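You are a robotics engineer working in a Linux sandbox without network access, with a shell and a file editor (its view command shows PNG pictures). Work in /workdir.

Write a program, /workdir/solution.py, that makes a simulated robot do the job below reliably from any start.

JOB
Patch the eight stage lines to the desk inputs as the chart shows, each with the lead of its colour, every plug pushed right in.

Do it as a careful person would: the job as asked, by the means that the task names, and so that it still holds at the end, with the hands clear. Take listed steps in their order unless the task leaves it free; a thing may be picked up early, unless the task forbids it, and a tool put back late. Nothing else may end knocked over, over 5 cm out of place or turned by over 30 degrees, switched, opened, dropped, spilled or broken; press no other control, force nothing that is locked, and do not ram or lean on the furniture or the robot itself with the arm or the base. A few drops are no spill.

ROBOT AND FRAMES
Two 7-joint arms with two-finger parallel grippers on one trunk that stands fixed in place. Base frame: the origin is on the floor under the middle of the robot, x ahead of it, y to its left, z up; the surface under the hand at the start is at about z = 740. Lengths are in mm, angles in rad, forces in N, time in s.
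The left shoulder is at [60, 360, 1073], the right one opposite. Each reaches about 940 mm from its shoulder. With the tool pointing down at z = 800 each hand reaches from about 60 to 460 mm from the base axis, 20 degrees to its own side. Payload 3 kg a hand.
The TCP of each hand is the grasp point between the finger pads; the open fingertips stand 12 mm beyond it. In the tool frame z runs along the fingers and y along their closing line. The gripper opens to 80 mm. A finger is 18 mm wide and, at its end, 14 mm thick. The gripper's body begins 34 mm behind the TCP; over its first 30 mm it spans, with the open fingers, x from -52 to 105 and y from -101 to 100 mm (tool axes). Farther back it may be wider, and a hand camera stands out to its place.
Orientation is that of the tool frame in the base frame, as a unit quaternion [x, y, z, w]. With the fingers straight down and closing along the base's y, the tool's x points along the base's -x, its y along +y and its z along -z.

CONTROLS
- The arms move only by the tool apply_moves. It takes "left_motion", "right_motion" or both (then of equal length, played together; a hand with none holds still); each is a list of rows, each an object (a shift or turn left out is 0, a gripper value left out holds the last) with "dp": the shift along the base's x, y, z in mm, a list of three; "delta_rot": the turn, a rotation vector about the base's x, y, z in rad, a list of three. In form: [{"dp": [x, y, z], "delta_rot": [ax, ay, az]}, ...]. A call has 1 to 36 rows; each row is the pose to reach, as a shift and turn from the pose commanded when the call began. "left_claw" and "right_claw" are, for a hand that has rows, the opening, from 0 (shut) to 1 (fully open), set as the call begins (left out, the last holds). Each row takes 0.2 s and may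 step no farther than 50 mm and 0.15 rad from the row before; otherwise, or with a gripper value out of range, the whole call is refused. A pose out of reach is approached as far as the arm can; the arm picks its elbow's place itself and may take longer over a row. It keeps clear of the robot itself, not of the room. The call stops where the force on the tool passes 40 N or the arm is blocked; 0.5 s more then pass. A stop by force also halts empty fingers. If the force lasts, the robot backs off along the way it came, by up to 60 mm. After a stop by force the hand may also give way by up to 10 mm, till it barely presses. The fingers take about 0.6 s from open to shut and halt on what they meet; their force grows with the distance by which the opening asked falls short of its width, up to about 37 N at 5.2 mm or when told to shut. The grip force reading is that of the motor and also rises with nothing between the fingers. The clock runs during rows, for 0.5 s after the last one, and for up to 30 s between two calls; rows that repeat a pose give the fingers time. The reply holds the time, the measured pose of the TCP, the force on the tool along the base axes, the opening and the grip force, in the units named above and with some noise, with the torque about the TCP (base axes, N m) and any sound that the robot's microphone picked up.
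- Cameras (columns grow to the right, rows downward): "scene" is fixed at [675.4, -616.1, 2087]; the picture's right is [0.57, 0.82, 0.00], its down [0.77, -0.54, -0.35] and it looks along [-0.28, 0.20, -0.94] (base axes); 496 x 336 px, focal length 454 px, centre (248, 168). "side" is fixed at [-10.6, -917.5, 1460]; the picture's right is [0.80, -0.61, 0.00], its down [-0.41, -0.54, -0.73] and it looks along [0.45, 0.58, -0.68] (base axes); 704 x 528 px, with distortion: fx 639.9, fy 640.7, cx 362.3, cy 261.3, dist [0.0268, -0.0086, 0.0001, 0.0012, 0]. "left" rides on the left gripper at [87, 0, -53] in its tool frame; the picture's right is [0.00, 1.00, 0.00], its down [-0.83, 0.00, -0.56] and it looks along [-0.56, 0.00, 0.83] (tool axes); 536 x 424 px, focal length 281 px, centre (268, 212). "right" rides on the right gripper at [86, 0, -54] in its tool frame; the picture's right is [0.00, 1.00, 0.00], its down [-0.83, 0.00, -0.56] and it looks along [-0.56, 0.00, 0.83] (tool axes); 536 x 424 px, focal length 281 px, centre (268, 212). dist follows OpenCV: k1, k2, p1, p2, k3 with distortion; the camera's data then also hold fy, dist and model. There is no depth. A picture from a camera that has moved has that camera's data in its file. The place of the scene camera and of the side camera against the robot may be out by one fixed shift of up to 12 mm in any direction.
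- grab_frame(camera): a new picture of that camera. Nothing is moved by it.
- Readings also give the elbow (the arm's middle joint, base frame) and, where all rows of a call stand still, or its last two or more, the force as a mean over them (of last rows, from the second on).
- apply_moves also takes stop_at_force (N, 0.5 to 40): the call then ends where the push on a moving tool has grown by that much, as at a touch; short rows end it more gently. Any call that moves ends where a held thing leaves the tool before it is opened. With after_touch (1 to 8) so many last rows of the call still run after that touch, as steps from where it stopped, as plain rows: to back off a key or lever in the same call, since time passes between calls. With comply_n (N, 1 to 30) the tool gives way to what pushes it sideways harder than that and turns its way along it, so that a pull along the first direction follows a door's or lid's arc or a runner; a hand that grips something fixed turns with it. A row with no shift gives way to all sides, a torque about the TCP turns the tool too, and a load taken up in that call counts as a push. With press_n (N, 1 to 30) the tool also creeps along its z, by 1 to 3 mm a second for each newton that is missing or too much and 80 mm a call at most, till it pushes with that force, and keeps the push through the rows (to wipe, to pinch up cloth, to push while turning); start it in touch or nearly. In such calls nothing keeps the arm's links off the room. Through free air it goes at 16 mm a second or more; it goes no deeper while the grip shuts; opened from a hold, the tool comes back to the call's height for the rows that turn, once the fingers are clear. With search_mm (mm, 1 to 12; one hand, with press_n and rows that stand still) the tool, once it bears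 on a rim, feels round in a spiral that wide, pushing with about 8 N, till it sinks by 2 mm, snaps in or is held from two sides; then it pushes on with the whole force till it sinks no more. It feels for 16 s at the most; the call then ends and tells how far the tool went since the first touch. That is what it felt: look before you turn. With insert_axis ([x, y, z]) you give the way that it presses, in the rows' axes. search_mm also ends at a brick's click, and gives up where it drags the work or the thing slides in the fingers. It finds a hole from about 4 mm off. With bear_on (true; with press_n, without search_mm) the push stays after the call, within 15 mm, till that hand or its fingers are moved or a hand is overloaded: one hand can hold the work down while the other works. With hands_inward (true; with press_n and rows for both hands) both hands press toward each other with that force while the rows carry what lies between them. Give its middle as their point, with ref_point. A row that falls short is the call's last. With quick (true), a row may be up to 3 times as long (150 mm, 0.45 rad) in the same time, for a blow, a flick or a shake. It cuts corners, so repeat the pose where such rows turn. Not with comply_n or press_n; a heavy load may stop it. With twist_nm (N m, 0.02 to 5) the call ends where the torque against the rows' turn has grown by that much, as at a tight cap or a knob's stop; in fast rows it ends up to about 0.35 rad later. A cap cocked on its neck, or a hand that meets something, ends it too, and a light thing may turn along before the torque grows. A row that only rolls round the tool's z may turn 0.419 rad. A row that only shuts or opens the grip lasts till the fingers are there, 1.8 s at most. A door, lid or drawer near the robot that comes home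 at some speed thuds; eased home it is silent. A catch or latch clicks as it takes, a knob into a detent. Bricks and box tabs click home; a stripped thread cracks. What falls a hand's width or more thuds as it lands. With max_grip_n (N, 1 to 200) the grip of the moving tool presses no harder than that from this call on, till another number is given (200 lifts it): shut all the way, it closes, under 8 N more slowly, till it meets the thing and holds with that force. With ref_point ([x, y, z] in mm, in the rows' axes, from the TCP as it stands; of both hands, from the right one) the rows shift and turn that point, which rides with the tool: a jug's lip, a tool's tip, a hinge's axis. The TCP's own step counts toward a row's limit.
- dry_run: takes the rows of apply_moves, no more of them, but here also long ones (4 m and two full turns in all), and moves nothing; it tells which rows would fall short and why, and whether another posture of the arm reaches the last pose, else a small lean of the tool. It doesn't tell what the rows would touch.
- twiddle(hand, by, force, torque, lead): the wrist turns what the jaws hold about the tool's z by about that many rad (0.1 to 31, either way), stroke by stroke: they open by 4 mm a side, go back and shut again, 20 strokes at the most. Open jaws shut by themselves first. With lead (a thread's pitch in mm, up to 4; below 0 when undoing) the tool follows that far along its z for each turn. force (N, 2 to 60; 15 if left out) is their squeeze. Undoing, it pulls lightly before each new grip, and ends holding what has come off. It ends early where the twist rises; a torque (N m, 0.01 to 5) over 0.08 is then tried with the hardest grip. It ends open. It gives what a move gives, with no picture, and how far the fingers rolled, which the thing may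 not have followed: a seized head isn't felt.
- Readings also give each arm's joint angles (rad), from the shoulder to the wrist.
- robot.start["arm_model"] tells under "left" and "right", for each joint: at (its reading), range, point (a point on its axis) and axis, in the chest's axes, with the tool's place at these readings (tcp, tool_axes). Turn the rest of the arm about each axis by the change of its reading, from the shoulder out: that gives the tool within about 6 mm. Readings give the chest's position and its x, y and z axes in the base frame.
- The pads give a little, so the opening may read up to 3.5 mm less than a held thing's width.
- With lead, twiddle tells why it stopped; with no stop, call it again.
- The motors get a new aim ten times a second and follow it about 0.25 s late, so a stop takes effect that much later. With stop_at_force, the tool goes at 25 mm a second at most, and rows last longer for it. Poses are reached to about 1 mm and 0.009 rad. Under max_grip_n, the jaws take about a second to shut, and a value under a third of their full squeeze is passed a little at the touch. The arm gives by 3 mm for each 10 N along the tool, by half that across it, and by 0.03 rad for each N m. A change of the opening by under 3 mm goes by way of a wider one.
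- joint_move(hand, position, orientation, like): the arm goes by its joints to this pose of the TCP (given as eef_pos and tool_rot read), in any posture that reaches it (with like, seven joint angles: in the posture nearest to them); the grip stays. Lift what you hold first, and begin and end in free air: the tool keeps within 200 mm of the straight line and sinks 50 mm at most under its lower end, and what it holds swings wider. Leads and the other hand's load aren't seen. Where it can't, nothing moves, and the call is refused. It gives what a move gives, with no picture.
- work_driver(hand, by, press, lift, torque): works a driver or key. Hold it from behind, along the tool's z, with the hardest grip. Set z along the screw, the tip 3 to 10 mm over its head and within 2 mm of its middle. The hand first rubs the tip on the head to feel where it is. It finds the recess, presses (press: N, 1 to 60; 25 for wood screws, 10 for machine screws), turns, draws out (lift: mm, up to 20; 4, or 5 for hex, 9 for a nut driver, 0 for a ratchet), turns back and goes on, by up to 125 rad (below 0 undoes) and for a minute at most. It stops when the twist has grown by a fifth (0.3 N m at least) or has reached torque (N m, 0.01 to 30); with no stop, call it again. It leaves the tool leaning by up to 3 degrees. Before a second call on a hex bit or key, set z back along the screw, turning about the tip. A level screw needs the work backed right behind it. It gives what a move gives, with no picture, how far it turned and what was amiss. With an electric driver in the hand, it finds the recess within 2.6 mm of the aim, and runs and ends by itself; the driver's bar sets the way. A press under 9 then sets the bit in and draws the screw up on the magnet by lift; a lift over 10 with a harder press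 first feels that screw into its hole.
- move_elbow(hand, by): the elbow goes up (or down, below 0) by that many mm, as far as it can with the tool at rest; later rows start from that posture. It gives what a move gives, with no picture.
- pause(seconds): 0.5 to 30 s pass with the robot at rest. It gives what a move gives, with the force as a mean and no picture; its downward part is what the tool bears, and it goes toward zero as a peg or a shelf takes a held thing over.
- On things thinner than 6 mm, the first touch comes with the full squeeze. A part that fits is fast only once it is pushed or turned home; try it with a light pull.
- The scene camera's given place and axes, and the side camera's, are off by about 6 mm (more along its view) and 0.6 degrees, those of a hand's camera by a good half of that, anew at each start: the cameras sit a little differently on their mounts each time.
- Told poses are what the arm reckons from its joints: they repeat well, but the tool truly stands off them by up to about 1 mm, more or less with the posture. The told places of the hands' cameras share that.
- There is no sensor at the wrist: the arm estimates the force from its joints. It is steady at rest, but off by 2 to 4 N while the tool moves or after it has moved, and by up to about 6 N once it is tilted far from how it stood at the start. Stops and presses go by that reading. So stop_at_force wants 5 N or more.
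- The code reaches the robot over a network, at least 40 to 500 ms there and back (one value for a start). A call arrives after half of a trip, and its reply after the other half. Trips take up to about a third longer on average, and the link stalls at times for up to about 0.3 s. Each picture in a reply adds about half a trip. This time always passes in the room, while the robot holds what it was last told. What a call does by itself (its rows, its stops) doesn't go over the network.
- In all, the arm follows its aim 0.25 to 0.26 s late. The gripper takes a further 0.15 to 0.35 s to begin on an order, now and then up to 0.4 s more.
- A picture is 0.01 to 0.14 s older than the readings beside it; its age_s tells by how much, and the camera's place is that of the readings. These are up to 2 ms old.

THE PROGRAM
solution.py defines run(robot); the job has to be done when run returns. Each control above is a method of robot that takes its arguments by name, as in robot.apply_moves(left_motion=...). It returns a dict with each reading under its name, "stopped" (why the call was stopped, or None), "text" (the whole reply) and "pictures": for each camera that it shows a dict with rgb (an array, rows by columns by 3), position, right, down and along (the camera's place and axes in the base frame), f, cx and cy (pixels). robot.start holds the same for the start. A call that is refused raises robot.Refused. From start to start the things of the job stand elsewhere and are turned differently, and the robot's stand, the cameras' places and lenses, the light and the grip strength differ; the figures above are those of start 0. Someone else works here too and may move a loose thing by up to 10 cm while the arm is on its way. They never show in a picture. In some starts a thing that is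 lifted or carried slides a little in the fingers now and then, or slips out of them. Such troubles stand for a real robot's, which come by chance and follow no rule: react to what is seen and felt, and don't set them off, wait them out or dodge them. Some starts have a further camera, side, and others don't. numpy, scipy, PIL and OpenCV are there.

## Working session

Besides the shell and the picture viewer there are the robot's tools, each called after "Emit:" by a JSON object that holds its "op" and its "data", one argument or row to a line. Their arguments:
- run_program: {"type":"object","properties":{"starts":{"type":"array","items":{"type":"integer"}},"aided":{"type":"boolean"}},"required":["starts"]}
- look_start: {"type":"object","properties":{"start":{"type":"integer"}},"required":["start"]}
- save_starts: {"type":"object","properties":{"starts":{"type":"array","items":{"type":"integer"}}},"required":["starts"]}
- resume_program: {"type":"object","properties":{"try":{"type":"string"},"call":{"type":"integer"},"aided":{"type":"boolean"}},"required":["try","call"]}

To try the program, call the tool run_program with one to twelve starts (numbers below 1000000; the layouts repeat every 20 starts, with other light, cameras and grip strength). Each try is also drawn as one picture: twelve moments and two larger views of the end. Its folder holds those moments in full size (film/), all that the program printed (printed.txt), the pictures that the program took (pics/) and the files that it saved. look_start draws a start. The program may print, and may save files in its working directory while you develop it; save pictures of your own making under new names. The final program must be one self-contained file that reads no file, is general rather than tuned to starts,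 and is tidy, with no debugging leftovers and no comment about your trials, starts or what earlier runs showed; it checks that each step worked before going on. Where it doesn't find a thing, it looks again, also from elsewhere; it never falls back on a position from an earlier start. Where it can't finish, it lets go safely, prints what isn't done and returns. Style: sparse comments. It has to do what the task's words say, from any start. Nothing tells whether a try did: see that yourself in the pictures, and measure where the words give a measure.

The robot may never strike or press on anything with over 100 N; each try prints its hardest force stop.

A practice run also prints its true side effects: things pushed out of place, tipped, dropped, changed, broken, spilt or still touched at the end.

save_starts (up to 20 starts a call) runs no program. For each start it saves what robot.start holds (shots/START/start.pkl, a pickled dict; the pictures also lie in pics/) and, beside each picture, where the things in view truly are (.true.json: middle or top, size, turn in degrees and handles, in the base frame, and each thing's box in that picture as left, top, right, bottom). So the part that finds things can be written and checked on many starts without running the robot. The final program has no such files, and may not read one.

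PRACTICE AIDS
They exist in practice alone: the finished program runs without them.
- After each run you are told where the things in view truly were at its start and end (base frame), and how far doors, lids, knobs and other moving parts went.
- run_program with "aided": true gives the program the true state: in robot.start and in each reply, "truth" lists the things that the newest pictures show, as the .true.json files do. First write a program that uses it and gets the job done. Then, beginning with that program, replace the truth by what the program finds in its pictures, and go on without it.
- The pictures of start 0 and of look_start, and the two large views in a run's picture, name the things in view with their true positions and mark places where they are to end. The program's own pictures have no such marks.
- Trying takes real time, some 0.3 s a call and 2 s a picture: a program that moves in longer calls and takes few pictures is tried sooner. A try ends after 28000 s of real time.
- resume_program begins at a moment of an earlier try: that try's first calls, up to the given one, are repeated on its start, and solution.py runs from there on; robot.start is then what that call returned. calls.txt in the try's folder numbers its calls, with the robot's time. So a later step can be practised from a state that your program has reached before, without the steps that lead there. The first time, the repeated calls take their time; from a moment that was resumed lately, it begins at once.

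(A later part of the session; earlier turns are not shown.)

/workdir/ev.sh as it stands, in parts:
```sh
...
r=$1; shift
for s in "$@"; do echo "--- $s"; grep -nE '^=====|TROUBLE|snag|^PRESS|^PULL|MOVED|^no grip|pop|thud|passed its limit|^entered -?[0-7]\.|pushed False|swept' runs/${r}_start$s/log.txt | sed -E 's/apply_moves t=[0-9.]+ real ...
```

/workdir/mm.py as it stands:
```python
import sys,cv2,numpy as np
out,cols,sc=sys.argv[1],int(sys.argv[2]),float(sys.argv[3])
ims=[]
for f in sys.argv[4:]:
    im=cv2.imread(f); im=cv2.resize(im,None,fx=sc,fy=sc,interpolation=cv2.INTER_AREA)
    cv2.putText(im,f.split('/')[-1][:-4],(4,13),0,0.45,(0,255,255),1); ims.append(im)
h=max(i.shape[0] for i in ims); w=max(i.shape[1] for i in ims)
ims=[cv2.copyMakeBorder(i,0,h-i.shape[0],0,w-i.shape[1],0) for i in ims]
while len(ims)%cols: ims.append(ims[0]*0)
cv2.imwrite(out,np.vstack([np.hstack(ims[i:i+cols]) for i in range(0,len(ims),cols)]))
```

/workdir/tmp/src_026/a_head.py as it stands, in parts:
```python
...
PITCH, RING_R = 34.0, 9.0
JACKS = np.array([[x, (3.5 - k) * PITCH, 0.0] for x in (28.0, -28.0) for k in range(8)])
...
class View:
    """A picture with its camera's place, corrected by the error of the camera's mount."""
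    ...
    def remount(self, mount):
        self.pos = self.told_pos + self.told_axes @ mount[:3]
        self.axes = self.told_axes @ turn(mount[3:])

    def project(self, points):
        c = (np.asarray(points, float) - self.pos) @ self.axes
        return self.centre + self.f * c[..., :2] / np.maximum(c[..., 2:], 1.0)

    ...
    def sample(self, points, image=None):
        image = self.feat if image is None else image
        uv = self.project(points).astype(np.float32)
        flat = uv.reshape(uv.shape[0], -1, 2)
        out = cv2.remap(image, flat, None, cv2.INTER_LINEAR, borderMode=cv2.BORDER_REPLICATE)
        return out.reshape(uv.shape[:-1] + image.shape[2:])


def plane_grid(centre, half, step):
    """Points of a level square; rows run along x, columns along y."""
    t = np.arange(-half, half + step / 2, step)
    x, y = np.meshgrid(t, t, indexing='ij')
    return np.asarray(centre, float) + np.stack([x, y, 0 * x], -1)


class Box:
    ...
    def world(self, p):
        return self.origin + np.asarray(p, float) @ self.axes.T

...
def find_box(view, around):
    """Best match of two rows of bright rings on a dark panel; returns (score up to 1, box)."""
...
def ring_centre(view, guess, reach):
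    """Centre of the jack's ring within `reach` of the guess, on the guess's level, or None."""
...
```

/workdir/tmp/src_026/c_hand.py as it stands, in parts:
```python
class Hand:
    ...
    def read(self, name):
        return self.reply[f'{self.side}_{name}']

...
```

Emit:
{"op": "run_program", "data": {
  "starts": [66,67,68,69,70,71,72,73,74,75,76,77]
}}

```text
start 66: the program ran to its end; ended at 1456 s after 568 calls; force stops 1, the hardest at 40 N; side effects: none; picture: runs/026_start66/film.png
truly, at the start (base frame, mm): red patch lead middle [373.0, -588.0, 752.0]; red plug middle [354.0, -491.0, 756.0], turned 0.0 degrees; red plug middle [392.0, -491.0, 756.0], turned -180.0 degrees; orange patch lead middle [528.0, 48.0, 752.0]; orange plug middle [510.0, -49.0, 756.0], turned -179.0 degrees; orange plug middle [548.0, -49.0, 756.0], turned -1.0 degrees; green patch lead middle [608.0, -587.0, 752.0]; green plug middle [588.0, -491.0, 756.0], turned -2.0 degrees; green plug middle [626.0, -491.0, 756.0], turned -1.0 degrees; purple patch lead middle [452.0, -587.0, 752.0]; purple plug middle [432.0, -491.0, 756.0], turned -180.0 degrees; purple plug middle [470.0, -491.0, 756.0], turned 0.0 degrees; blue patch lead middle [607.0, 48.0, 752.0]; blue plug middle [588.0, -49.0, 756.0], turned 0.0 degrees; blue plug middle [626.0, -49.0, 756.0], turned -180.0 degrees; yellow patch lead middle [372.0, 48.0, 752.0]
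truly, at the end (base frame, mm): red patch lead middle [529.0, -197.0, 830.0]; red plug middle [538.0, -151.0, 803.0], turned 154.0 degrees; red plug middle [482.0, -185.0, 804.0], turned 125.0 degrees; orange patch lead middle [503.0, -199.0, 848.0]; orange plug middle [482.0, -151.0, 803.0], turned -84.0 degrees; orange plug middle [538.0, -185.0, 803.0], turned 135.0 degrees; green patch lead middle [529.0, -232.0, 835.0]; green plug middle [482.0, -287.0, 803.0], turned 142.0 degrees; green plug middle [538.0, -219.0, 803.0], turned -26.0 degrees; purple patch lead middle [526.0, -265.0, 844.0]; purple plug middle [538.0, -253.0, 803.0], turned -46.0 degrees; purple plug middle [482.0, -219.0, 803.0], turned 126.0 degrees; blue patch lead middle [525.0, -325.0, 834.0]; blue plug middle [482.0, -355.0, 803.0], turned -85.0 degrees; blue plug middle [538.0, -287.0, 803.0], turned 155.0 degrees; yellow patch lead middle [540.0, -282.0, 823.0]
All eight leads are patched.
real 3581

start 67: the program ran to its end; ended at 1430 s after 571 calls; force stops 1, the hardest at 40 N; side effects: none; picture: runs/026_start67/film.png
truly, at the start (base frame, mm): red patch lead middle [373.0, -538.0, 752.0]; red plug middle [354.0, -441.0, 756.0], turned 0.0 degrees; red plug middle [392.0, -441.0, 756.0], turned -180.0 degrees; orange patch lead middle [528.0, 98.0, 752.0]; orange plug middle [510.0, 1.0, 756.0], turned -179.0 degrees; orange plug middle [548.0, 1.0, 756.0], turned -1.0 degrees; green patch lead middle [608.0, -537.0, 752.0]; green plug middle [588.0, -441.0, 756.0], turned -2.0 degrees; green plug middle [626.0, -441.0, 756.0], turned -1.0 degrees; purple patch lead middle [452.0, -537.0, 752.0]; purple plug middle [432.0, -441.0, 756.0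], turned -180.0 degrees; purple plug middle [470.0, -441.0, 756.0], turned 0.0 degrees; blue patch lead middle [607.0, 98.0, 752.0]; blue plug middle [588.0, 1.0, 756.0], turned 0.0 degrees; blue plug middle [626.0, 1.0, 756.0], turned -180.0 degrees; yellow patch lead middle [372.0, 98.0, 752.0]
truly, at the end (base frame, mm): red patch lead middle [537.0, -148.0, 850.0]; red plug middle [539.0, -101.0, 803.0], turned -26.0 degrees; red plug middle [483.0, -135.0, 803.0], turned 126.0 degrees; orange patch lead middle [502.0, -149.0, 849.0]; orange plug middle [483.0, -101.0, 803.0], turned -85.0 degrees; orange plug middle [539.0, -135.0, 804.0], turned 134.0 degrees; green patch lead middle [532.0, -177.0, 836.0]; green plug middle [483.0, -237.0, 803.0], turned 141.0 degrees; green plug middle [539.0, -169.0, 803.0], turned -28.0 degrees; purple patch lead middle [500.0, -218.0, 838.0]; purple plug middle [539.0, -203.0, 803.0], turned -46.0 degrees; purple plug middle [483.0, -169.0, 803.0], turned 96.0 degrees; blue patch lead middle [513.0, -274.0, 835.0]; blue plug middle [483.0, -305.0, 803.0], turned -83.0 degrees; blue plug middle [539.0, -237.0, 803.0], turned 154.0 degrees; yellow patch lead middle [538.0, -228.0, 823.0]
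All eight leads are patched.
real 3455

start 68: the program ran to its end; ended at 1678 s after 651 calls; force stops 0; side effects: none; picture: runs/026_start68/film.png
truly, at the start (base frame, mm): red patch lead middle [373.0, -638.0, 752.0]; red plug middle [354.0, -541.0, 756.0], turned 0.0 degrees; red plug middle [392.0, -541.0, 756.0], turned -180.0 degrees; orange patch lead middle [528.0, -2.0, 752.0]; orange plug middle [510.0, -99.0, 756.0], turned -179.0 degrees; orange plug middle [548.0, -99.0, 756.0], turned -1.0 degrees; green patch lead middle [608.0, -637.0, 752.0]; green plug middle [588.0, -541.0, 756.0], turned -2.0 degrees; green plug middle [626.0, -541.0, 756.0], turned -1.0 degrees; purple patch lead middle [452.0, -637.0, 752.0]; purple plug middle [432.0, -541.0, 756.0], turned -180.0 degrees; purple plug middle [470.0, -541.0, 756.0], turned 0.0 degrees; blue patch lead middle [607.0, -2.0, 752.0]; blue plug middle [588.0, -99.0, 756.0], turned 0.0 degrees; blue plug middle [626.0, -99.0, 756.0], turned -180.0 degrees; yellow patch lead middle [372.0, -2.0, 752.0]
truly, at the end (base frame, mm): red patch lead middle [500.0, -230.0, 840.0]; red plug middle [539.0, -201.0, 803.0], turned -25.0 degrees; red plug middle [483.0, -235.0, 803.0], turned 96.0 degrees; orange patch lead middle [491.0, -247.0, 854.0]; orange plug middle [483.0, -201.0, 803.0], turned -85.0 degrees; orange plug middle [539.0, -235.0, 803.0], turned 135.0 degrees; green patch lead middle [529.0, -284.0, 838.0]; green plug middle [483.0, -337.0, 803.0], turned 141.0 degrees; green plug middle [539.0, -269.0, 803.0], turned -29.0 degrees; purple patch lead middle [486.0, -312.0, 849.0]; purple plug middle [539.0, -303.0, 803.0], turned -143.0 degrees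; purple plug middle [483.0, -269.0, 803.0], turned 96.0 degrees; blue patch lead middle [535.0, -376.0, 834.0]; blue plug middle [482.0, -405.0, 803.0], turned -53.0 degrees; blue plug middle [539.0, -337.0, 803.0], turned 154.0 degrees; yellow patch lead middle [538.0, -340.0, 824.0]
All eight leads are patched.
real 4254

start 69: the program ran to its end; ended at 1252 s after 512 calls; force stops 0; side effects: none; picture: runs/026_start69/film.png
truly, at the start (base frame, mm): red patch lead middle [373.0, -588.0, 752.0]; red plug middle [354.0, -491.0, 756.0], turned 0.0 degrees; red plug middle [392.0, -491.0, 756.0], turned -180.0 degrees; orange patch lead middle [528.0, 48.0, 752.0]; orange plug middle [510.0, -49.0, 756.0], turned -179.0 degrees; orange plug middle [548.0, -49.0, 756.0], turned -1.0 degrees; green patch lead middle [608.0, -587.0, 752.0]; green plug middle [588.0, -491.0, 756.0], turned -2.0 degrees; green plug middle [626.0, -491.0, 756.0], turned -1.0 degrees; purple patch lead middle [452.0, -587.0, 752.0]; purple plug middle [432.0, -491.0, 756.0], turned -180.0 degrees; purple plug middle [470.0, -491.0, 756.0], turned 0.0 degrees; blue patch lead middle [607.0, 48.0, 752.0]; blue plug middle [588.0, -49.0, 756.0], turned 0.0 degrees; blue plug middle [626.0, -49.0, 756.0], turned -180.0 degrees; yellow patch lead middle [372.0, 48.0, 752.0]
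truly, at the end (base frame, mm): red patch lead middle [537.0, -199.0, 856.0]; red plug middle [539.0, -151.0, 803.0], turned -26.0 degrees; red plug middle [482.0, -185.0, 803.0], turned 126.0 degrees; orange patch lead middle [511.0, -195.0, 844.0]; orange plug middle [483.0, -151.0, 803.0], turned -85.0 degrees; orange plug middle [539.0, -185.0, 803.0], turned 134.0 degrees; green patch lead middle [528.0, -236.0, 840.0]; green plug middle [483.0, -287.0, 803.0], turned 140.0 degrees; green plug middle [538.0, -219.0, 803.0], turned -56.0 degrees; purple patch lead middle [523.0, -266.0, 850.0]; purple plug middle [538.0, -253.0, 803.0], turned -46.0 degrees; purple plug middle [483.0, -219.0, 804.0], turned 99.0 degrees; blue patch lead middle [537.0, -341.0, 838.0]; blue plug middle [482.0, -355.0, 803.0], turned -54.0 degrees; blue plug middle [539.0, -287.0, 803.0], turned 154.0 degrees; yellow patch lead middle [540.0, -282.0, 841.0]
All eight leads are patched.
real 3034

start 70: the program ran to its end; ended at 1628 s after 690 calls; force stops 2, the hardest at 40 N; side effects: none; picture: runs/026_start70/film.png
truly, at the start (base frame, mm): red patch lead middle [323.0, -538.0, 752.0]; red plug middle [304.0, -441.0, 756.0], turned 0.0 degrees; red plug middle [342.0, -441.0, 756.0], turned -180.0 degrees; orange patch lead middle [478.0, 98.0, 752.0]; orange plug middle [460.0, 1.0, 756.0], turned -179.0 degrees; orange plug middle [498.0, 1.0, 756.0], turned -1.0 degrees; green patch lead middle [558.0, -537.0, 752.0]; green plug middle [538.0, -441.0, 756.0], turned -2.0 degrees; green plug middle [576.0, -441.0, 756.0], turned -1.0 degrees; purple patch lead middle [402.0, -538.0, 752.0]; purple plug middle [382.0, -441.0, 756.0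], turned -180.0 degrees; purple plug middle [420.0, -441.0, 756.0], turned 0.0 degrees; blue patch lead middle [557.0, 98.0, 752.0]; blue plug middle [538.0, 1.0, 756.0], turned 0.0 degrees; blue plug middle [576.0, 1.0, 756.0], turned -180.0 degrees; yellow patch lead middle [322.0, 98.0, 752.0]
truly, at the end (base frame, mm): red patch lead middle [461.0, -152.0, 846.0]; red plug middle [489.0, -101.0, 803.0], turned -26.0 degrees; red plug middle [433.0, -135.0, 803.0], turned 96.0 degrees; orange patch lead middle [455.0, -139.0, 836.0]; orange plug middle [433.0, -101.0, 803.0], turned -54.0 degrees; orange plug middle [488.0, -135.0, 803.0], turned 134.0 degrees; green patch lead middle [484.0, -184.0, 832.0]; green plug middle [433.0, -237.0, 803.0], turned 141.0 degrees; green plug middle [489.0, -169.0, 803.0], turned -56.0 degrees; purple patch lead middle [465.0, -217.0, 841.0]; purple plug middle [489.0, -203.0, 803.0], turned -46.0 degrees; purple plug middle [433.0, -169.0, 803.0], turned 96.0 degrees; blue patch lead middle [467.0, -272.0, 835.0]; blue plug middle [432.0, -305.0, 803.0], turned -85.0 degrees; blue plug middle [488.0, -237.0, 803.0], turned 37.0 degrees; yellow patch lead middle [495.0, -220.0, 838.0]
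All eight leads are patched.
real 4011

start 71: the program ran to its end; ended at 1474 s after 573 calls; force stops 0; side effects: none; picture: runs/026_start71/film.png
truly, at the start (base frame, mm): red patch lead middle [321.0, -541.0, 752.0]; red plug middle [302.0, -444.0, 756.0], turned 0.0 degrees; red plug middle [341.0, -444.0, 756.0], turned -180.0 degrees; orange patch lead middle [478.0, 94.0, 752.0]; orange plug middle [459.0, -3.0, 756.0], turned -179.0 degrees; orange plug middle [497.0, -3.0, 756.0], turned -1.0 degrees; green patch lead middle [556.0, -541.0, 752.0]; green plug middle [536.0, -445.0, 756.0], turned -2.0 degrees; green plug middle [574.0, -445.0, 756.0], turned -1.0 degrees; purple patch lead middle [400.0, -541.0, 752.0]; purple plug middle [381.0, -444.0, 756.0], turned -180.0 degrees; purple plug middle [418.0, -444.0, 756.0], turned 0.0 degrees; blue patch lead middle [556.0, 94.0, 752.0]; blue plug middle [537.0, -3.0, 756.0], turned 0.0 degrees; blue plug middle [575.0, -3.0, 756.0], turned -180.0 degrees; yellow patch lead middle [322.0, 94.0, 752.0]
truly, at the end (base frame, mm): red patch lead middle [484.0, -153.0, 853.0]; red plug middle [488.0, -105.0, 803.0], turned -26.0 degrees; red plug middle [431.0, -139.0, 804.0], turned 96.0 degrees; orange patch lead middle [441.0, -150.0, 853.0]; orange plug middle [432.0, -105.0, 803.0], turned -84.0 degrees; orange plug middle [487.0, -139.0, 803.0], turned 135.0 degrees; green patch lead middle [476.0, -187.0, 831.0]; green plug middle [431.0, -241.0, 805.0], turned 141.0 degrees; green plug middle [487.0, -173.0, 803.0], turned -27.0 degrees; purple patch lead middle [471.0, -221.0, 835.0]; purple plug middle [487.0, -207.0, 803.0], turned -47.0 degrees; purple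 plug middle [432.0, -173.0, 804.0], turned 126.0 degrees; blue patch lead middle [485.0, -283.0, 841.0]; blue plug middle [431.0, -309.0, 803.0], turned -55.0 degrees; blue plug middle [487.0, -241.0, 803.0], turned 155.0 degrees; yellow patch lead middle [486.0, -234.0, 822.0]
All eight leads are patched.
real 3357

start 72: the program ran to its end; ended at 96 s after 57 calls; force stops 0; side effects: none; picture: runs/026_start72/film.png
truly, at the start (base frame, mm): red patch lead middle [323.0, -488.0, 752.0]; red plug middle [304.0, -391.0, 756.0], turned 0.0 degrees; red plug middle [342.0, -391.0, 756.0], turned -180.0 degrees; orange patch lead middle [478.0, 148.0, 752.0]; orange plug middle [460.0, 51.0, 756.0], turned -179.0 degrees; orange plug middle [498.0, 51.0, 756.0], turned -1.0 degrees; green patch lead middle [557.0, -488.0, 752.0]; green plug middle [538.0, -391.0, 756.0], turned -2.0 degrees; green plug middle [576.0, -391.0, 756.0], turned -1.0 degrees; purple patch lead middle [402.0, -488.0, 752.0]; purple plug middle [382.0, -391.0, 756.0], turned -180.0 degrees; purple plug middle [420.0, -391.0, 756.0], turned 0.0 degrees; blue patch lead middle [557.0, 147.0, 752.0]; blue plug middle [538.0, 51.0, 756.0], turned 0.0 degrees; blue plug middle [576.0, 51.0, 756.0], turned -180.0 degrees; yellow patch lead middle [322.0, 148.0, 752.0]
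truly, at the end (base frame, mm): red patch lead middle [323.0, -488.0, 752.0]; red plug middle [304.0, -391.0, 756.0], turned 0.0 degrees; red plug middle [342.0, -391.0, 756.0], turned -180.0 degrees; orange patch lead middle [478.0, 148.0, 752.0]; orange plug middle [460.0, 51.0, 756.0], turned -179.0 degrees; orange plug middle [498.0, 51.0, 756.0], turned -1.0 degrees; green patch lead middle [557.0, -488.0, 752.0]; green plug middle [538.0, -391.0, 756.0], turned -2.0 degrees; green plug middle [576.0, -391.0, 756.0], turned -1.0 degrees; purple patch lead middle [402.0, -488.0, 752.0]; purple plug middle [382.0, -391.0, 756.0], turned -180.0 degrees; purple plug middle [420.0, -391.0, 756.0], turned 0.0 degrees; blue patch lead middle [557.0, 147.0, 752.0]; blue plug middle [538.0, 51.0, 756.0], turned 0.0 degrees; blue plug middle [576.0, 51.0, 756.0], turned -180.0 degrees; yellow patch lead middle [322.0, 148.0, 752.0]
Gave up: the patch box is not in sight.
Not done: the red, orange, yellow, green, blue, purple, white, grey lead.
real 185

start 73: the program ran to its end; ended at 1709 s after 737 calls; force stops 2, the hardest at 40 N; side effects: none; picture: runs/026_start73/film.png
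truly, at the start (base frame, mm): red patch lead middle [425.0, -590.0, 752.0]; red plug middle [406.0, -493.0, 756.0], turned 0.0 degrees; red plug middle [444.0, -493.0, 756.0], turned -180.0 degrees; orange patch lead middle [580.0, 46.0, 752.0]; orange plug middle [562.0, -51.0, 756.0], turned -179.0 degrees; orange plug middle [600.0, -51.0, 756.0], turned -1.0 degrees; green patch lead middle [659.0, -589.0, 752.0]; green plug middle [640.0, -493.0, 756.0], turned -2.0 degrees; green plug middle [678.0, -493.0, 756.0], turned -1.0 degrees; purple patch lead middle [503.0, -589.0, 752.0]; purple plug middle [484.0, -493.0, 756.0], turned -180.0 degrees; purple plug middle [522.0, -493.0, 756.0], turned 0.0 degrees; blue patch lead middle [659.0, 46.0, 752.0]; blue plug middle [640.0, -51.0, 756.0], turned 0.0 degrees; blue plug middle [678.0, -51.0, 756.0], turned -180.0 degrees; yellow patch lead middle [424.0, 46.0, 752.0]
truly, at the end (base frame, mm): red patch lead middle [588.0, -196.0, 840.0]; red plug middle [591.0, -153.0, 803.0], turned -27.0 degrees; red plug middle [535.0, -187.0, 803.0], turned 126.0 degrees; orange patch lead middle [555.0, -197.0, 839.0]; orange plug middle [535.0, -153.0, 803.0], turned -85.0 degrees; orange plug middle [591.0, -187.0, 803.0], turned 134.0 degrees; green patch lead middle [581.0, -234.0, 829.0]; green plug middle [535.0, -289.0, 803.0], turned 140.0 degrees; green plug middle [591.0, -221.0, 803.0], turned -28.0 degrees; purple patch lead middle [596.0, -229.0, 831.0]; purple plug middle [591.0, -255.0, 803.0], turned 64.0 degrees; purple plug middle [535.0, -221.0, 803.0], turned 127.0 degrees; blue patch lead middle [591.0, -333.0, 831.0]; blue plug middle [535.0, -357.0, 803.0], turned -55.0 degrees; blue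 plug middle [591.0, -289.0, 803.0], turned 157.0 degrees; yellow patch lead middle [589.0, -281.0, 822.0]
All eight leads are patched.
real 4500

start 74: the program ran to its end; ended at 1699 s after 642 calls; force stops 0; side effects: none; picture: runs/026_start74/film.png
truly, at the start (base frame, mm): red patch lead middle [323.0, -488.0, 752.0]; red plug middle [304.0, -391.0, 756.0], turned 0.0 degrees; red plug middle [342.0, -391.0, 756.0], turned -180.0 degrees; orange patch lead middle [478.0, 148.0, 752.0]; orange plug middle [460.0, 51.0, 756.0], turned -179.0 degrees; orange plug middle [498.0, 51.0, 756.0], turned -1.0 degrees; green patch lead middle [558.0, -487.0, 752.0]; green plug middle [538.0, -391.0, 756.0], turned -2.0 degrees; green plug middle [576.0, -391.0, 756.0], turned -1.0 degrees; purple patch lead middle [402.0, -488.0, 752.0]; purple plug middle [382.0, -391.0, 756.0], turned -180.0 degrees; purple plug middle [420.0, -391.0, 756.0], turned 0.0 degrees; blue patch lead middle [557.0, 148.0, 752.0]; blue plug middle [538.0, 51.0, 756.0], turned 0.0 degrees; blue plug middle [576.0, 51.0, 756.0], turned -180.0 degrees; yellow patch lead middle [322.0, 148.0, 752.0]
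truly, at the end (base frame, mm): red patch lead middle [485.0, -100.0, 840.0]; red plug middle [488.0, -51.0, 803.0], turned -26.0 degrees; red plug middle [433.0, -85.0, 803.0], turned 126.0 degrees; orange patch lead middle [449.0, -95.0, 844.0]; orange plug middle [433.0, -51.0, 803.0], turned -84.0 degrees; orange plug middle [489.0, -85.0, 803.0], turned 135.0 degrees; green patch lead middle [479.0, -131.0, 821.0]; green plug middle [432.0, -187.0, 803.0], turned 141.0 degrees; green plug middle [488.0, -119.0, 803.0], turned -27.0 degrees; purple patch lead middle [458.0, -170.0, 851.0]; purple plug middle [489.0, -153.0, 803.0], turned -46.0 degrees; purple plug middle [432.0, -119.0, 803.0], turned 96.0 degrees; blue patch lead middle [459.0, -215.0, 834.0]; blue plug middle [433.0, -255.0, 803.0], turned -83.0 degrees; blue plug middle [488.0, -187.0, 803.0], turned 152.0 degrees; yellow patch lead middle [485.0, -180.0, 820.0]
All eight leads are patched.
real 3946

start 75: the program ran to its end; ended at 1481 s after 572 calls; force stops 2, the hardest at 40 N; side effects: none; picture: runs/026_start75/film.png
truly, at the start (base frame, mm): red patch lead middle [323.0, -538.0, 752.0]; red plug middle [304.0, -441.0, 756.0], turned 0.0 degrees; red plug middle [342.0, -441.0, 756.0], turned -180.0 degrees; orange patch lead middle [478.0, 98.0, 752.0]; orange plug middle [460.0, 1.0, 756.0], turned -179.0 degrees; orange plug middle [498.0, 1.0, 756.0], turned -1.0 degrees; green patch lead middle [558.0, -537.0, 752.0]; green plug middle [538.0, -441.0, 756.0], turned -2.0 degrees; green plug middle [576.0, -441.0, 756.0], turned -1.0 degrees; purple patch lead middle [402.0, -538.0, 752.0]; purple plug middle [382.0, -441.0, 756.0],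 turned -180.0 degrees; purple plug middle [420.0, -441.0, 756.0], turned 0.0 degrees; blue patch lead middle [557.0, 98.0, 752.0]; blue plug middle [538.0, 1.0, 756.0], turned 0.0 degrees; blue plug middle [576.0, 1.0, 756.0], turned -180.0 degrees; yellow patch lead middle [322.0, 98.0, 752.0]
truly, at the end (base frame, mm): red patch lead middle [482.0, -153.0, 843.0]; red plug middle [489.0, -101.0, 803.0], turned -26.0 degrees; red plug middle [433.0, -135.0, 803.0], turned 126.0 degrees; orange patch lead middle [463.0, -144.0, 841.0]; orange plug middle [433.0, -101.0, 803.0], turned -85.0 degrees; orange plug middle [489.0, -135.0, 803.0], turned 135.0 degrees; green patch lead middle [481.0, -186.0, 829.0]; green plug middle [433.0, -237.0, 803.0], turned 142.0 degrees; green plug middle [489.0, -169.0, 803.0], turned -27.0 degrees; purple patch lead middle [468.0, -219.0, 850.0]; purple plug middle [489.0, -203.0, 803.0], turned -46.0 degrees; purple plug middle [433.0, -169.0, 803.0], turned 96.0 degrees; blue patch lead middle [489.0, -293.0, 826.0]; blue plug middle [432.0, -305.0, 803.0], turned -55.0 degrees; blue plug middle [489.0, -237.0, 803.0], turned 36.0 degrees; yellow patch lead middle [488.0, -232.0, 825.0]
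All eight leads are patched.
real 3951

start 76: the program ran to its end; ended at 1538 s after 612 calls; force stops 0; side effects: none; picture: runs/026_start76/film.png
truly, at the start (base frame, mm): red patch lead middle [373.0, -685.0, 752.0]; red plug middle [355.0, -588.0, 756.0], turned 0.0 degrees; red plug middle [393.0, -588.0, 756.0], turned -180.0 degrees; orange patch lead middle [530.0, -50.0, 752.0]; orange plug middle [512.0, -146.0, 756.0], turned -179.0 degrees; orange plug middle [550.0, -146.0, 756.0], turned -1.0 degrees; green patch lead middle [608.0, -685.0, 752.0]; green plug middle [589.0, -588.0, 756.0], turned -2.0 degrees; green plug middle [627.0, -588.0, 756.0], turned -1.0 degrees; purple patch lead middle [452.0, -685.0, 752.0]; purple plug middle [433.0, -588.0, 756.0], turned 180.0 degrees; purple plug middle [471.0, -588.0, 756.0], turned 0.0 degrees; blue patch lead middle [609.0, -50.0, 752.0]; blue plug middle [590.0, -146.0, 756.0], turned 0.0 degrees; blue plug middle [628.0, -146.0, 756.0], turned 180.0 degrees; yellow patch lead middle [374.0, -49.0, 752.0]
truly, at the end (base frame, mm): red patch lead middle [523.0, -293.0, 830.0]; red plug middle [540.0, -248.0, 803.0], turned -27.0 degrees; red plug middle [484.0, -283.0, 803.0], turned 97.0 degrees; orange patch lead middle [495.0, -273.0, 845.0]; orange plug middle [540.0, -282.0, 803.0], turned -43.0 degrees; orange plug middle [484.0, -248.0, 803.0], turned 36.0 degrees; green patch lead middle [521.0, -329.0, 835.0]; green plug middle [483.0, -384.0, 803.0], turned 141.0 degrees; green plug middle [540.0, -316.0, 803.0], turned -55.0 degrees; purple patch lead middle [526.0, -357.0, 842.0]; purple plug middle [539.0, -350.0, 803.0], turned 13.0 degrees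; purple plug middle [484.0, -317.0, 803.0], turned 92.0 degrees; blue patch lead middle [537.0, -436.0, 857.0]; blue plug middle [483.0, -452.0, 803.0], turned -54.0 degrees; blue plug middle [539.0, -384.0, 804.0], turned 154.0 degrees; yellow patch lead middle [541.0, -381.0, 838.0]
All eight leads are patched.
real 3812

start 77: the program ran to its end; ended at 1468 s after 578 calls; force stops 0; side effects: none; picture: runs/026_start77/film.png
truly, at the start (base frame, mm): red patch lead middle [421.0, -568.0, 752.0]; red plug middle [402.0, -471.0, 756.0], turned -1.0 degrees; red plug middle [440.0, -471.0, 756.0], turned 180.0 degrees; orange patch lead middle [580.0, 67.0, 752.0]; orange plug middle [561.0, -29.0, 756.0], turned -180.0 degrees; orange plug middle [599.0, -30.0, 756.0], turned -1.0 degrees; green patch lead middle [655.0, -569.0, 752.0]; green plug middle [636.0, -472.0, 756.0], turned -2.0 degrees; green plug middle [674.0, -472.0, 756.0], turned -1.0 degrees; purple patch lead middle [500.0, -568.0, 752.0]; purple plug middle [480.0, -471.0, 756.0], turned 180.0 degrees; purple plug middle [518.0, -471.0, 756.0], turned 0.0 degrees; blue patch lead middle [659.0, 66.0, 752.0]; blue plug middle [639.0, -30.0, 756.0], turned 0.0 degrees; blue plug middle [677.0, -30.0, 756.0], turned 180.0 degrees; yellow patch lead middle [424.0, 68.0, 752.0]
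truly, at the end (base frame, mm): red patch lead middle [580.0, -182.0, 836.0]; red plug middle [588.0, -132.0, 803.0], turned 124.0 degrees; red plug middle [532.0, -165.0, 803.0], turned 126.0 degrees; orange patch lead middle [554.0, -179.0, 852.0]; orange plug middle [533.0, -131.0, 803.0], turned -85.0 degrees; orange plug middle [588.0, -166.0, 803.0], turned 134.0 degrees; green patch lead middle [574.0, -217.0, 841.0]; green plug middle [532.0, -267.0, 803.0], turned 171.0 degrees; green plug middle [588.0, -200.0, 803.0], turned -56.0 degrees; purple patch lead middle [572.0, -245.0, 841.0]; purple plug middle [588.0, -234.0, 803.0], turned -46.0 degrees; purple plug middle [532.0, -199.0, 803.0], turned 126.0 degrees; blue patch lead middle [591.0, -323.0, 821.0]; blue plug middle [531.0, -335.0, 803.0], turned 121.0 degrees; blue plug middle [587.0, -268.0, 803.0], turned 122.0 degrees; yellow patch lead middle [592.0, -261.0, 832.0]
All eight leads are patched.
real 3373
```

```bash
cd /workdir; grep -v "^    #" runs/026_start72/log.txt | cut -c1-200; ls runs/026_start72/pics | grep right.png | head -12; python3 mm.py tmp/o.png 4 0.6 $(ls runs/026_start72/pics/*right.png | head -24 | awk 'NR%2==0')
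```

```text
survey inf [0. 0. 0. 0. 0. 0.] [ 460.  -174.   797.5]
survey inf [0. 0. 0. 0. 0. 0.] [ 460.  -172.   797.5]
survey inf [0. 0. 0. 0. 0. 0.] [ 462.  -176.   797.5]
survey inf [0. 0. 0. 0. 0. 0.] [ 460.  -174.   797.5]
000_right.png
003_right.png
006_right.png
009_right.png
011_right.png
014_right.png
016_right.png
019_right.png
021_right.png
024_right.png
026_right.png
029_right.png
```

View /workdir/tmp/o.png

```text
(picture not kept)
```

```bash
cd /workdir && for s in 66 67 68 69 70 71 73 74 75 76 77; do echo -n "== $s: "; grep -E "^survey" runs/026_start$s/log.txt | cut -c1-12 | tr '\n' ' '; grep -E "^in " runs/026_start$s/log.txt | awk '{printf "%s%s ", $2, ($3=="True"?"":"!")}'; echo; grep -E "TROUBLE|PULL|BOX MOVED|thud|heard: pop|left the tool" runs/026_start$s/log.txt | sed -E 's/.*(left the tool|heard: pop|thud).*/\1/' | cut -c1-90 | tr '\n' ';'; echo; done; grep -E "stands|PRESS|snag|=====" runs/026_start71/log.txt | cut -c1-90 | tr '\n' ';'
```

```text
== 66: survey 0.181 8 G 7 E 4 F 6 H 5 C 3 D 2 A 1 B 

== 67: survey 0.170 8 G 7 E 4 F 6 H 5 C 3 D 2 A 1 B 

== 68: survey 0.259 8 G 7 E 4 F 6 H 5 C 3 D 2 A 1 B 
n009_TROUBLE [] the plug had to be moved first;
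== 69: survey 0.115 8 G 7 E 4 F 6 H 5 C 3 D 2 A 1 B 
n009_TROUBLE [] the plug had to be moved first;
== 70: survey 0.121 8 G 7 E 4 F 6 H 5 C 3 D 2 A 1 B 
left the tool;n032_TROUBLE [] the arm did not get there;n036_TROUBLE [] the plug is not where it was seen;left the tool;n042_TROUBLE [] the arm did not get there;n046_TROUBLE [] the plug is not where it was seen;left the tool;n070_TROUBLE [] the arm did not get there;left the tool;n079_TROUBLE [] the lead is caught;
== 71: survey 0.202 8 G 7 E 4 F 6 H 5 C 3 D 2 A 1 B 
left the tool;n009_TROUBLE [] no plug between the fingers;
== 73: survey 0.097 8 G 7 E 4 F 6 H 5 C 3 D! 2 A 1 B D 
n017_TROUBLE [] the plug had to be moved first;PULL D;
== 74: survey 0.151 8 G 7 E 4 F 6 H 5 C 3 D 2 A 1 B 
n009_TROUBLE [] the plug had to be moved first;
== 75: survey 0.093 8 G 7 E 4 F 6 H 5 C 3 D 2 A 1 B 
n013_TROUBLE [] no plug between the fingers;
== 76: survey 0.207 8 G 7 E 4 F 6 H 5 C 3 D 2 A 1 B 
left the tool;n033_TROUBLE [] no plug between the fingers;left the tool;n049_TROUBLE [] the arm did not get there;left the tool;n058_TROUBLE [] the arm did not get there;n078_TROUBLE [] no plug between the fingers;
== 77: survey 0.199 8 G 7 7 E 4 F 6 H 5 C 3 D 2 A 1 B 
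left the tool;n017_TROUBLE [] the plug had to be moved first;left the tool;n022_TROUBLE [] the plug had to be moved first;n027_TROUBLE [] the plug had to be moved first;PULL 7;heard: pop;
===== white;n008_snag [] [-125.1   23.6   64.7];===== blue;===== yellow;n030_snag [] [ 27.6 -56.8  72.1] [-1.7, -0.8, -3.3];===== grey;===== green;n047_snag [] [31.7 39.9 92.1] [0.5, -1.0, -1.2];===== purple;===== red;===== orange;===== inspection;    stands A 1.04 1.5;    stands B 0.93 1.0;    stands D 0.38 8.5;    stands H 1.11 -0.5;    stands 1 1.71 1.0;    stands 2 0.87 0.5;    stands 3 0.94 -0.5;    stands 5 2.11 1.5;    stands 6 2.53 1.0;    stands 8 2.5 0.5;n089_PRESS [] C [29.8 56.7 56.1] [-0.1, 1.0, 7.8];n090_PRESS [] D [34.5 21.5 60. ] [6.4, 0.7, 6.3];n091_PRESS [] E [ 29.9 -16.6  55.9] [2.6, -3.0, 7.1];n092_PRESS [] F [ 36.9 -48.4  59.2] [5.0, -0.6, 7.8];n093_PRESS [] G [ 34.3 -86.5  63.8] [3.1, -5.1, 9.0];n094_PRESS [] 4 [-25.3  17.4  56.2] [-0.2, -0.2, 9.2];n095_PRESS [] 7 [-26.7 -83.3  56.2] [-0.1, 1.0, 11.4];    stands C 0.0 -4.0;    stands D 1.01 -0.5;    stands E 0.95 0.5;    stands F 1.09 2.0;    stands G 3.21 0.0;    stands 4 1.26 -0.5;    stands 7 0.79 0.5;
```

```bash
cd /workdir && cat > t32.py <<'EOF'
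import json,glob,sys,numpy as np,cv2
exec(open('src/a_head.py').read())
np.set_printoptions(precision=2,suppress=True,linewidth=200)
def load(d,n0=1,n=7):
    fs=sorted(glob.glob(f'runs/{d}/pics/*_right.png'))[n0:n0+n]; vs=[]
    for f in fs:
        j=json.load(open(f[:-4]+'.json')); j['rgb']=cv2.imread(f)[:,:,::-1]; vs.append(View(j))
    return vs
if __name__=='__main__':
    print(open(sorted(glob.glob('runs/026_start72/pics/*_right.json'))[1]).read()[:600])
    vs=load('026_start72'); sc,box=find_box(vs[0],[500,-280]); print(sc,box.origin,box.yaw)
    x=np.r_[np.zeros(6),box.origin,box.yaw]
    for reach in (12,4,2.5):
        jacks=Box(x[6:9],x[9]).world(JACKS); sights=[]
        for v in vs:
            v.remount(x[:6]); found=[(k,ring_centre(v,j,reach)) for k,j in enumerate(jacks)]; found=[(k,c) for k,c in found if c is not None]
            print(reach,len(found),np.array([c-jacks[k] for k,c in found])[:,:2].round(1).tolist() if found else '')
            if len(found)>=4: sights.append((v,[k for k,_ in found],v.project([c for _,c in found])))
        def errors(x):
            jacks = Box(x[6:9], x[9]).world(JACKS)
            out = [x[:3] / 15, x[3:6] / 0.03]
            for view, index, uv in sights:
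                view.remount(x[:6])
                out.append((view.project(jacks[index]) - uv).ravel())
            return np.concatenate(out)
        fit = least_squares(errors, x, loss='soft_l1', f_scale=0.7, x_scale=[1, 1, 1, .01, .01, .01, 1, 1, 1, .3]); x=fit.x; print(x, np.sqrt(np.mean(fit.fun[6:]**2)))
EOF
python3 t32.py 2>&1 | cut -c1-260
```

```text
numpy/_core/fromnumeric.py:3860: RuntimeWarning: Mean of empty slice.
  return _methods._mean(a, axis=axis, dtype=dtype,
numpy/_core/_methods.py:144: RuntimeWarning: invalid value encountered in scalar divide
  ret = ret.dtype.type(ret / rcount)
{"position": [323.7, -281.0, 1154.0], "right": [-0.0001, 1.0, 0.0014], "down": [0.8277, -0.0006, 0.5611], "along": [0.5611, 0.0011, -0.8277], "f": 280.6, "cx": 268.0, "cy": 212.0, "age_s": 0.034}
0.9683876633644104 [ 460.  -174.   797.5] 0.0
12 0 
12 0 
12 0 
12 0 
12 0 
12 0 
12 0 
[   0.     0.     0.     0.     0.     0.   460.  -174.   797.5    0. ] nan
4 0 
4 0 
4 0 
4 0 
4 0 
4 0 
4 0 
[   0.     0.     0.     0.     0.     0.   460.  -174.   797.5    0. ] nan
2.5 0 
2.5 0 
2.5 0 
2.5 0 
2.5 0 
2.5 0 
2.5 1 [[1.2, -3.4]]
[   0.     0.     0.     0.     0.     0.   460.  -174.   797.5    0. ] nan
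```

```bash
cd /workdir && cat > t33.py <<'EOF'
from t32 import *
ims=[]
for d in ('026_start72','026_start74','026_start68'):
    vs=load(d); sc,box=find_box(vs[0],[500,-280]); v=vs[1]
    for k in (3,12):
        guess=box.world(JACKS[k]); reach=12
        step = 0.5
        grid = plane_grid(guess, reach + RING_R + 3, step)
        light = v.sample(grid)[..., 0]
        r = np.linalg.norm(plane_grid([0, 0, 0], RING_R + 3, step), axis=-1)
        on, off = (r > 5) & (r < RING_R - 0.5), (r > RING_R + 0.5) & (r < RING_R + 3)
        score = cv2.filter2D(light, -1, (on / on.sum() - off / off.sum()).astype(np.float32))
        score[np.linalg.norm(grid - guess, axis=-1) > reach] = -1
        centre = grid[np.unravel_index(np.argmax(score), score.shape)]
        angle = np.linspace(0, 2 * np.pi, 36, endpoint=False)
        rays = np.stack([np.cos(angle), np.sin(angle), 0 * angle], -1)
        radii = np.arange(RING_R - 2.5, RING_R + 2.6, 0.2)
        points = centre + rays[:, None] * radii[:, None]
        profile = np.exp(v.sample(points)[..., 0])
        fall = np.maximum(profile[:, :-1] - profile[:, 1:], 0) ** 2
        edge = fall @ (radii[:-1] + 0.1) / (fall.sum(1) + 1e-9)
        print(d,k,centre-guess,score.max()); print(edge.round(1)); print(profile.mean(0).round())
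        ims.append(cv2.resize(v.sample(grid,v.rgb)[:,:,::-1],None,fx=3,fy=3))
cv2.imwrite('tmp/o.png',np.vstack([np.hstack(ims[0::2]),np.hstack(ims[1::2])]))
EOF
python3 t33.py 2>&1 | cut -c1-260
```

```text
026_start72 3 [-1.  0.  0.] 0.7079712
[8.1 8.2 8.1 8.1 8.2 8.1 8.2 8.2 8.2 8.2 8.2 8.1 8.  8.1 8.  7.9 8.  7.8 7.8 7.8 7.8 7.8 7.8 7.9 7.8 7.8 7.9 7.9 7.9 7.9 7.9 7.9 8.  7.9 8.  8.2]
[192. 193. 192. 190. 185. 176. 162. 147. 129. 113. 100.  91.  86.  83.  82.  82.  83.  83.  84.  85.  85.  85.  85.  85.  85.  85.]
026_start72 12 [1.5 1.5 0. ] 0.7545302
[7.8 7.8 7.8 7.9 8.  8.  8.  8.  8.1 8.1 8.2 8.2 8.2 8.1 8.2 8.3 8.3 8.2 8.3 8.2 8.1 8.1 8.1 8.  8.  8.  8.  7.9 7.9 7.9 7.8 7.8 7.8 7.8 7.8 7.8]
[148. 149. 149. 149. 145. 139. 128. 115.  99.  85.  74.  66.  62.  60.  60.  60.  61.  62.  62.  62.  63.  63.  63.  63.  63.  63.]
026_start74 3 [-1.5 -1.   0. ] 0.7186558
[8.4 8.5 8.5 8.4 8.5 8.5 8.5 8.5 8.6 8.6 8.7 8.7 8.7 8.7 8.7 8.7 8.8 8.8 8.8 8.7 8.5 8.4 8.4 8.3 8.3 8.2 8.2 8.1 8.  8.1 8.1 8.2 8.1 8.2 8.2 8.3]
[216. 215. 213. 210. 206. 201. 194. 185. 175. 165. 154. 144. 134. 125. 117. 111. 106. 102. 100.  98.  97.  97.  97.  97.  97.  97.]
026_start74 12 [-0.5  0.   0. ] 0.7891507
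[8.5 8.4 8.4 8.4 8.4 8.5 8.5 8.4 8.4 8.3 8.3 8.3 8.3 8.4 8.3 8.3 8.3 8.4 8.4 8.4 8.4 8.3 8.4 8.4 8.4 8.4 8.4 8.4 8.4 8.5 8.5 8.5 8.5 8.5 8.5 8.4]
[181. 181. 180. 178. 175. 170. 164. 156. 146. 135. 124. 113. 103.  95.  88.  83.  80.  78.  77.  76.  76.  76.  76.  76.  76.  76.]
026_start68 3 [ 4.  -1.5  0. ] 0.7797119
[8.5 8.6 8.5 8.6 8.6 8.6 8.5 8.5 8.6 8.6 8.6 8.6 8.6 8.6 8.6 8.6 8.6 8.8 8.7 8.7 8.6 8.6 8.6 8.7 8.6 8.6 8.6 8.5 8.6 8.6 8.5 8.5 8.5 8.5 8.5 8.6]
[192. 193. 193. 193. 193. 191. 187. 181. 171. 160. 146. 132. 119. 107.  99.  92.  88.  86.  85.  84.  84.  85.  85.  85.  85.  85.]
026_start68 12 [ 3.  -1.5  0. ] 0.842346
[8.6 8.6 8.5 8.5 8.5 8.4 8.4 8.4 8.4 8.4 8.4 8.4 8.4 8.4 8.5 8.5 8.5 8.7 8.6 8.7 8.7 8.7 8.7 8.7 8.8 8.8 8.8 8.8 8.8 8.8 8.7 8.7 8.7 8.6 8.6 8.7]
[141. 142. 143. 143. 144. 144. 142. 137. 130. 121. 109.  96.  84.  75.  68.  63.  60.  59.  59.  59.  59.  60.  60.  60.  60.  60.]
```

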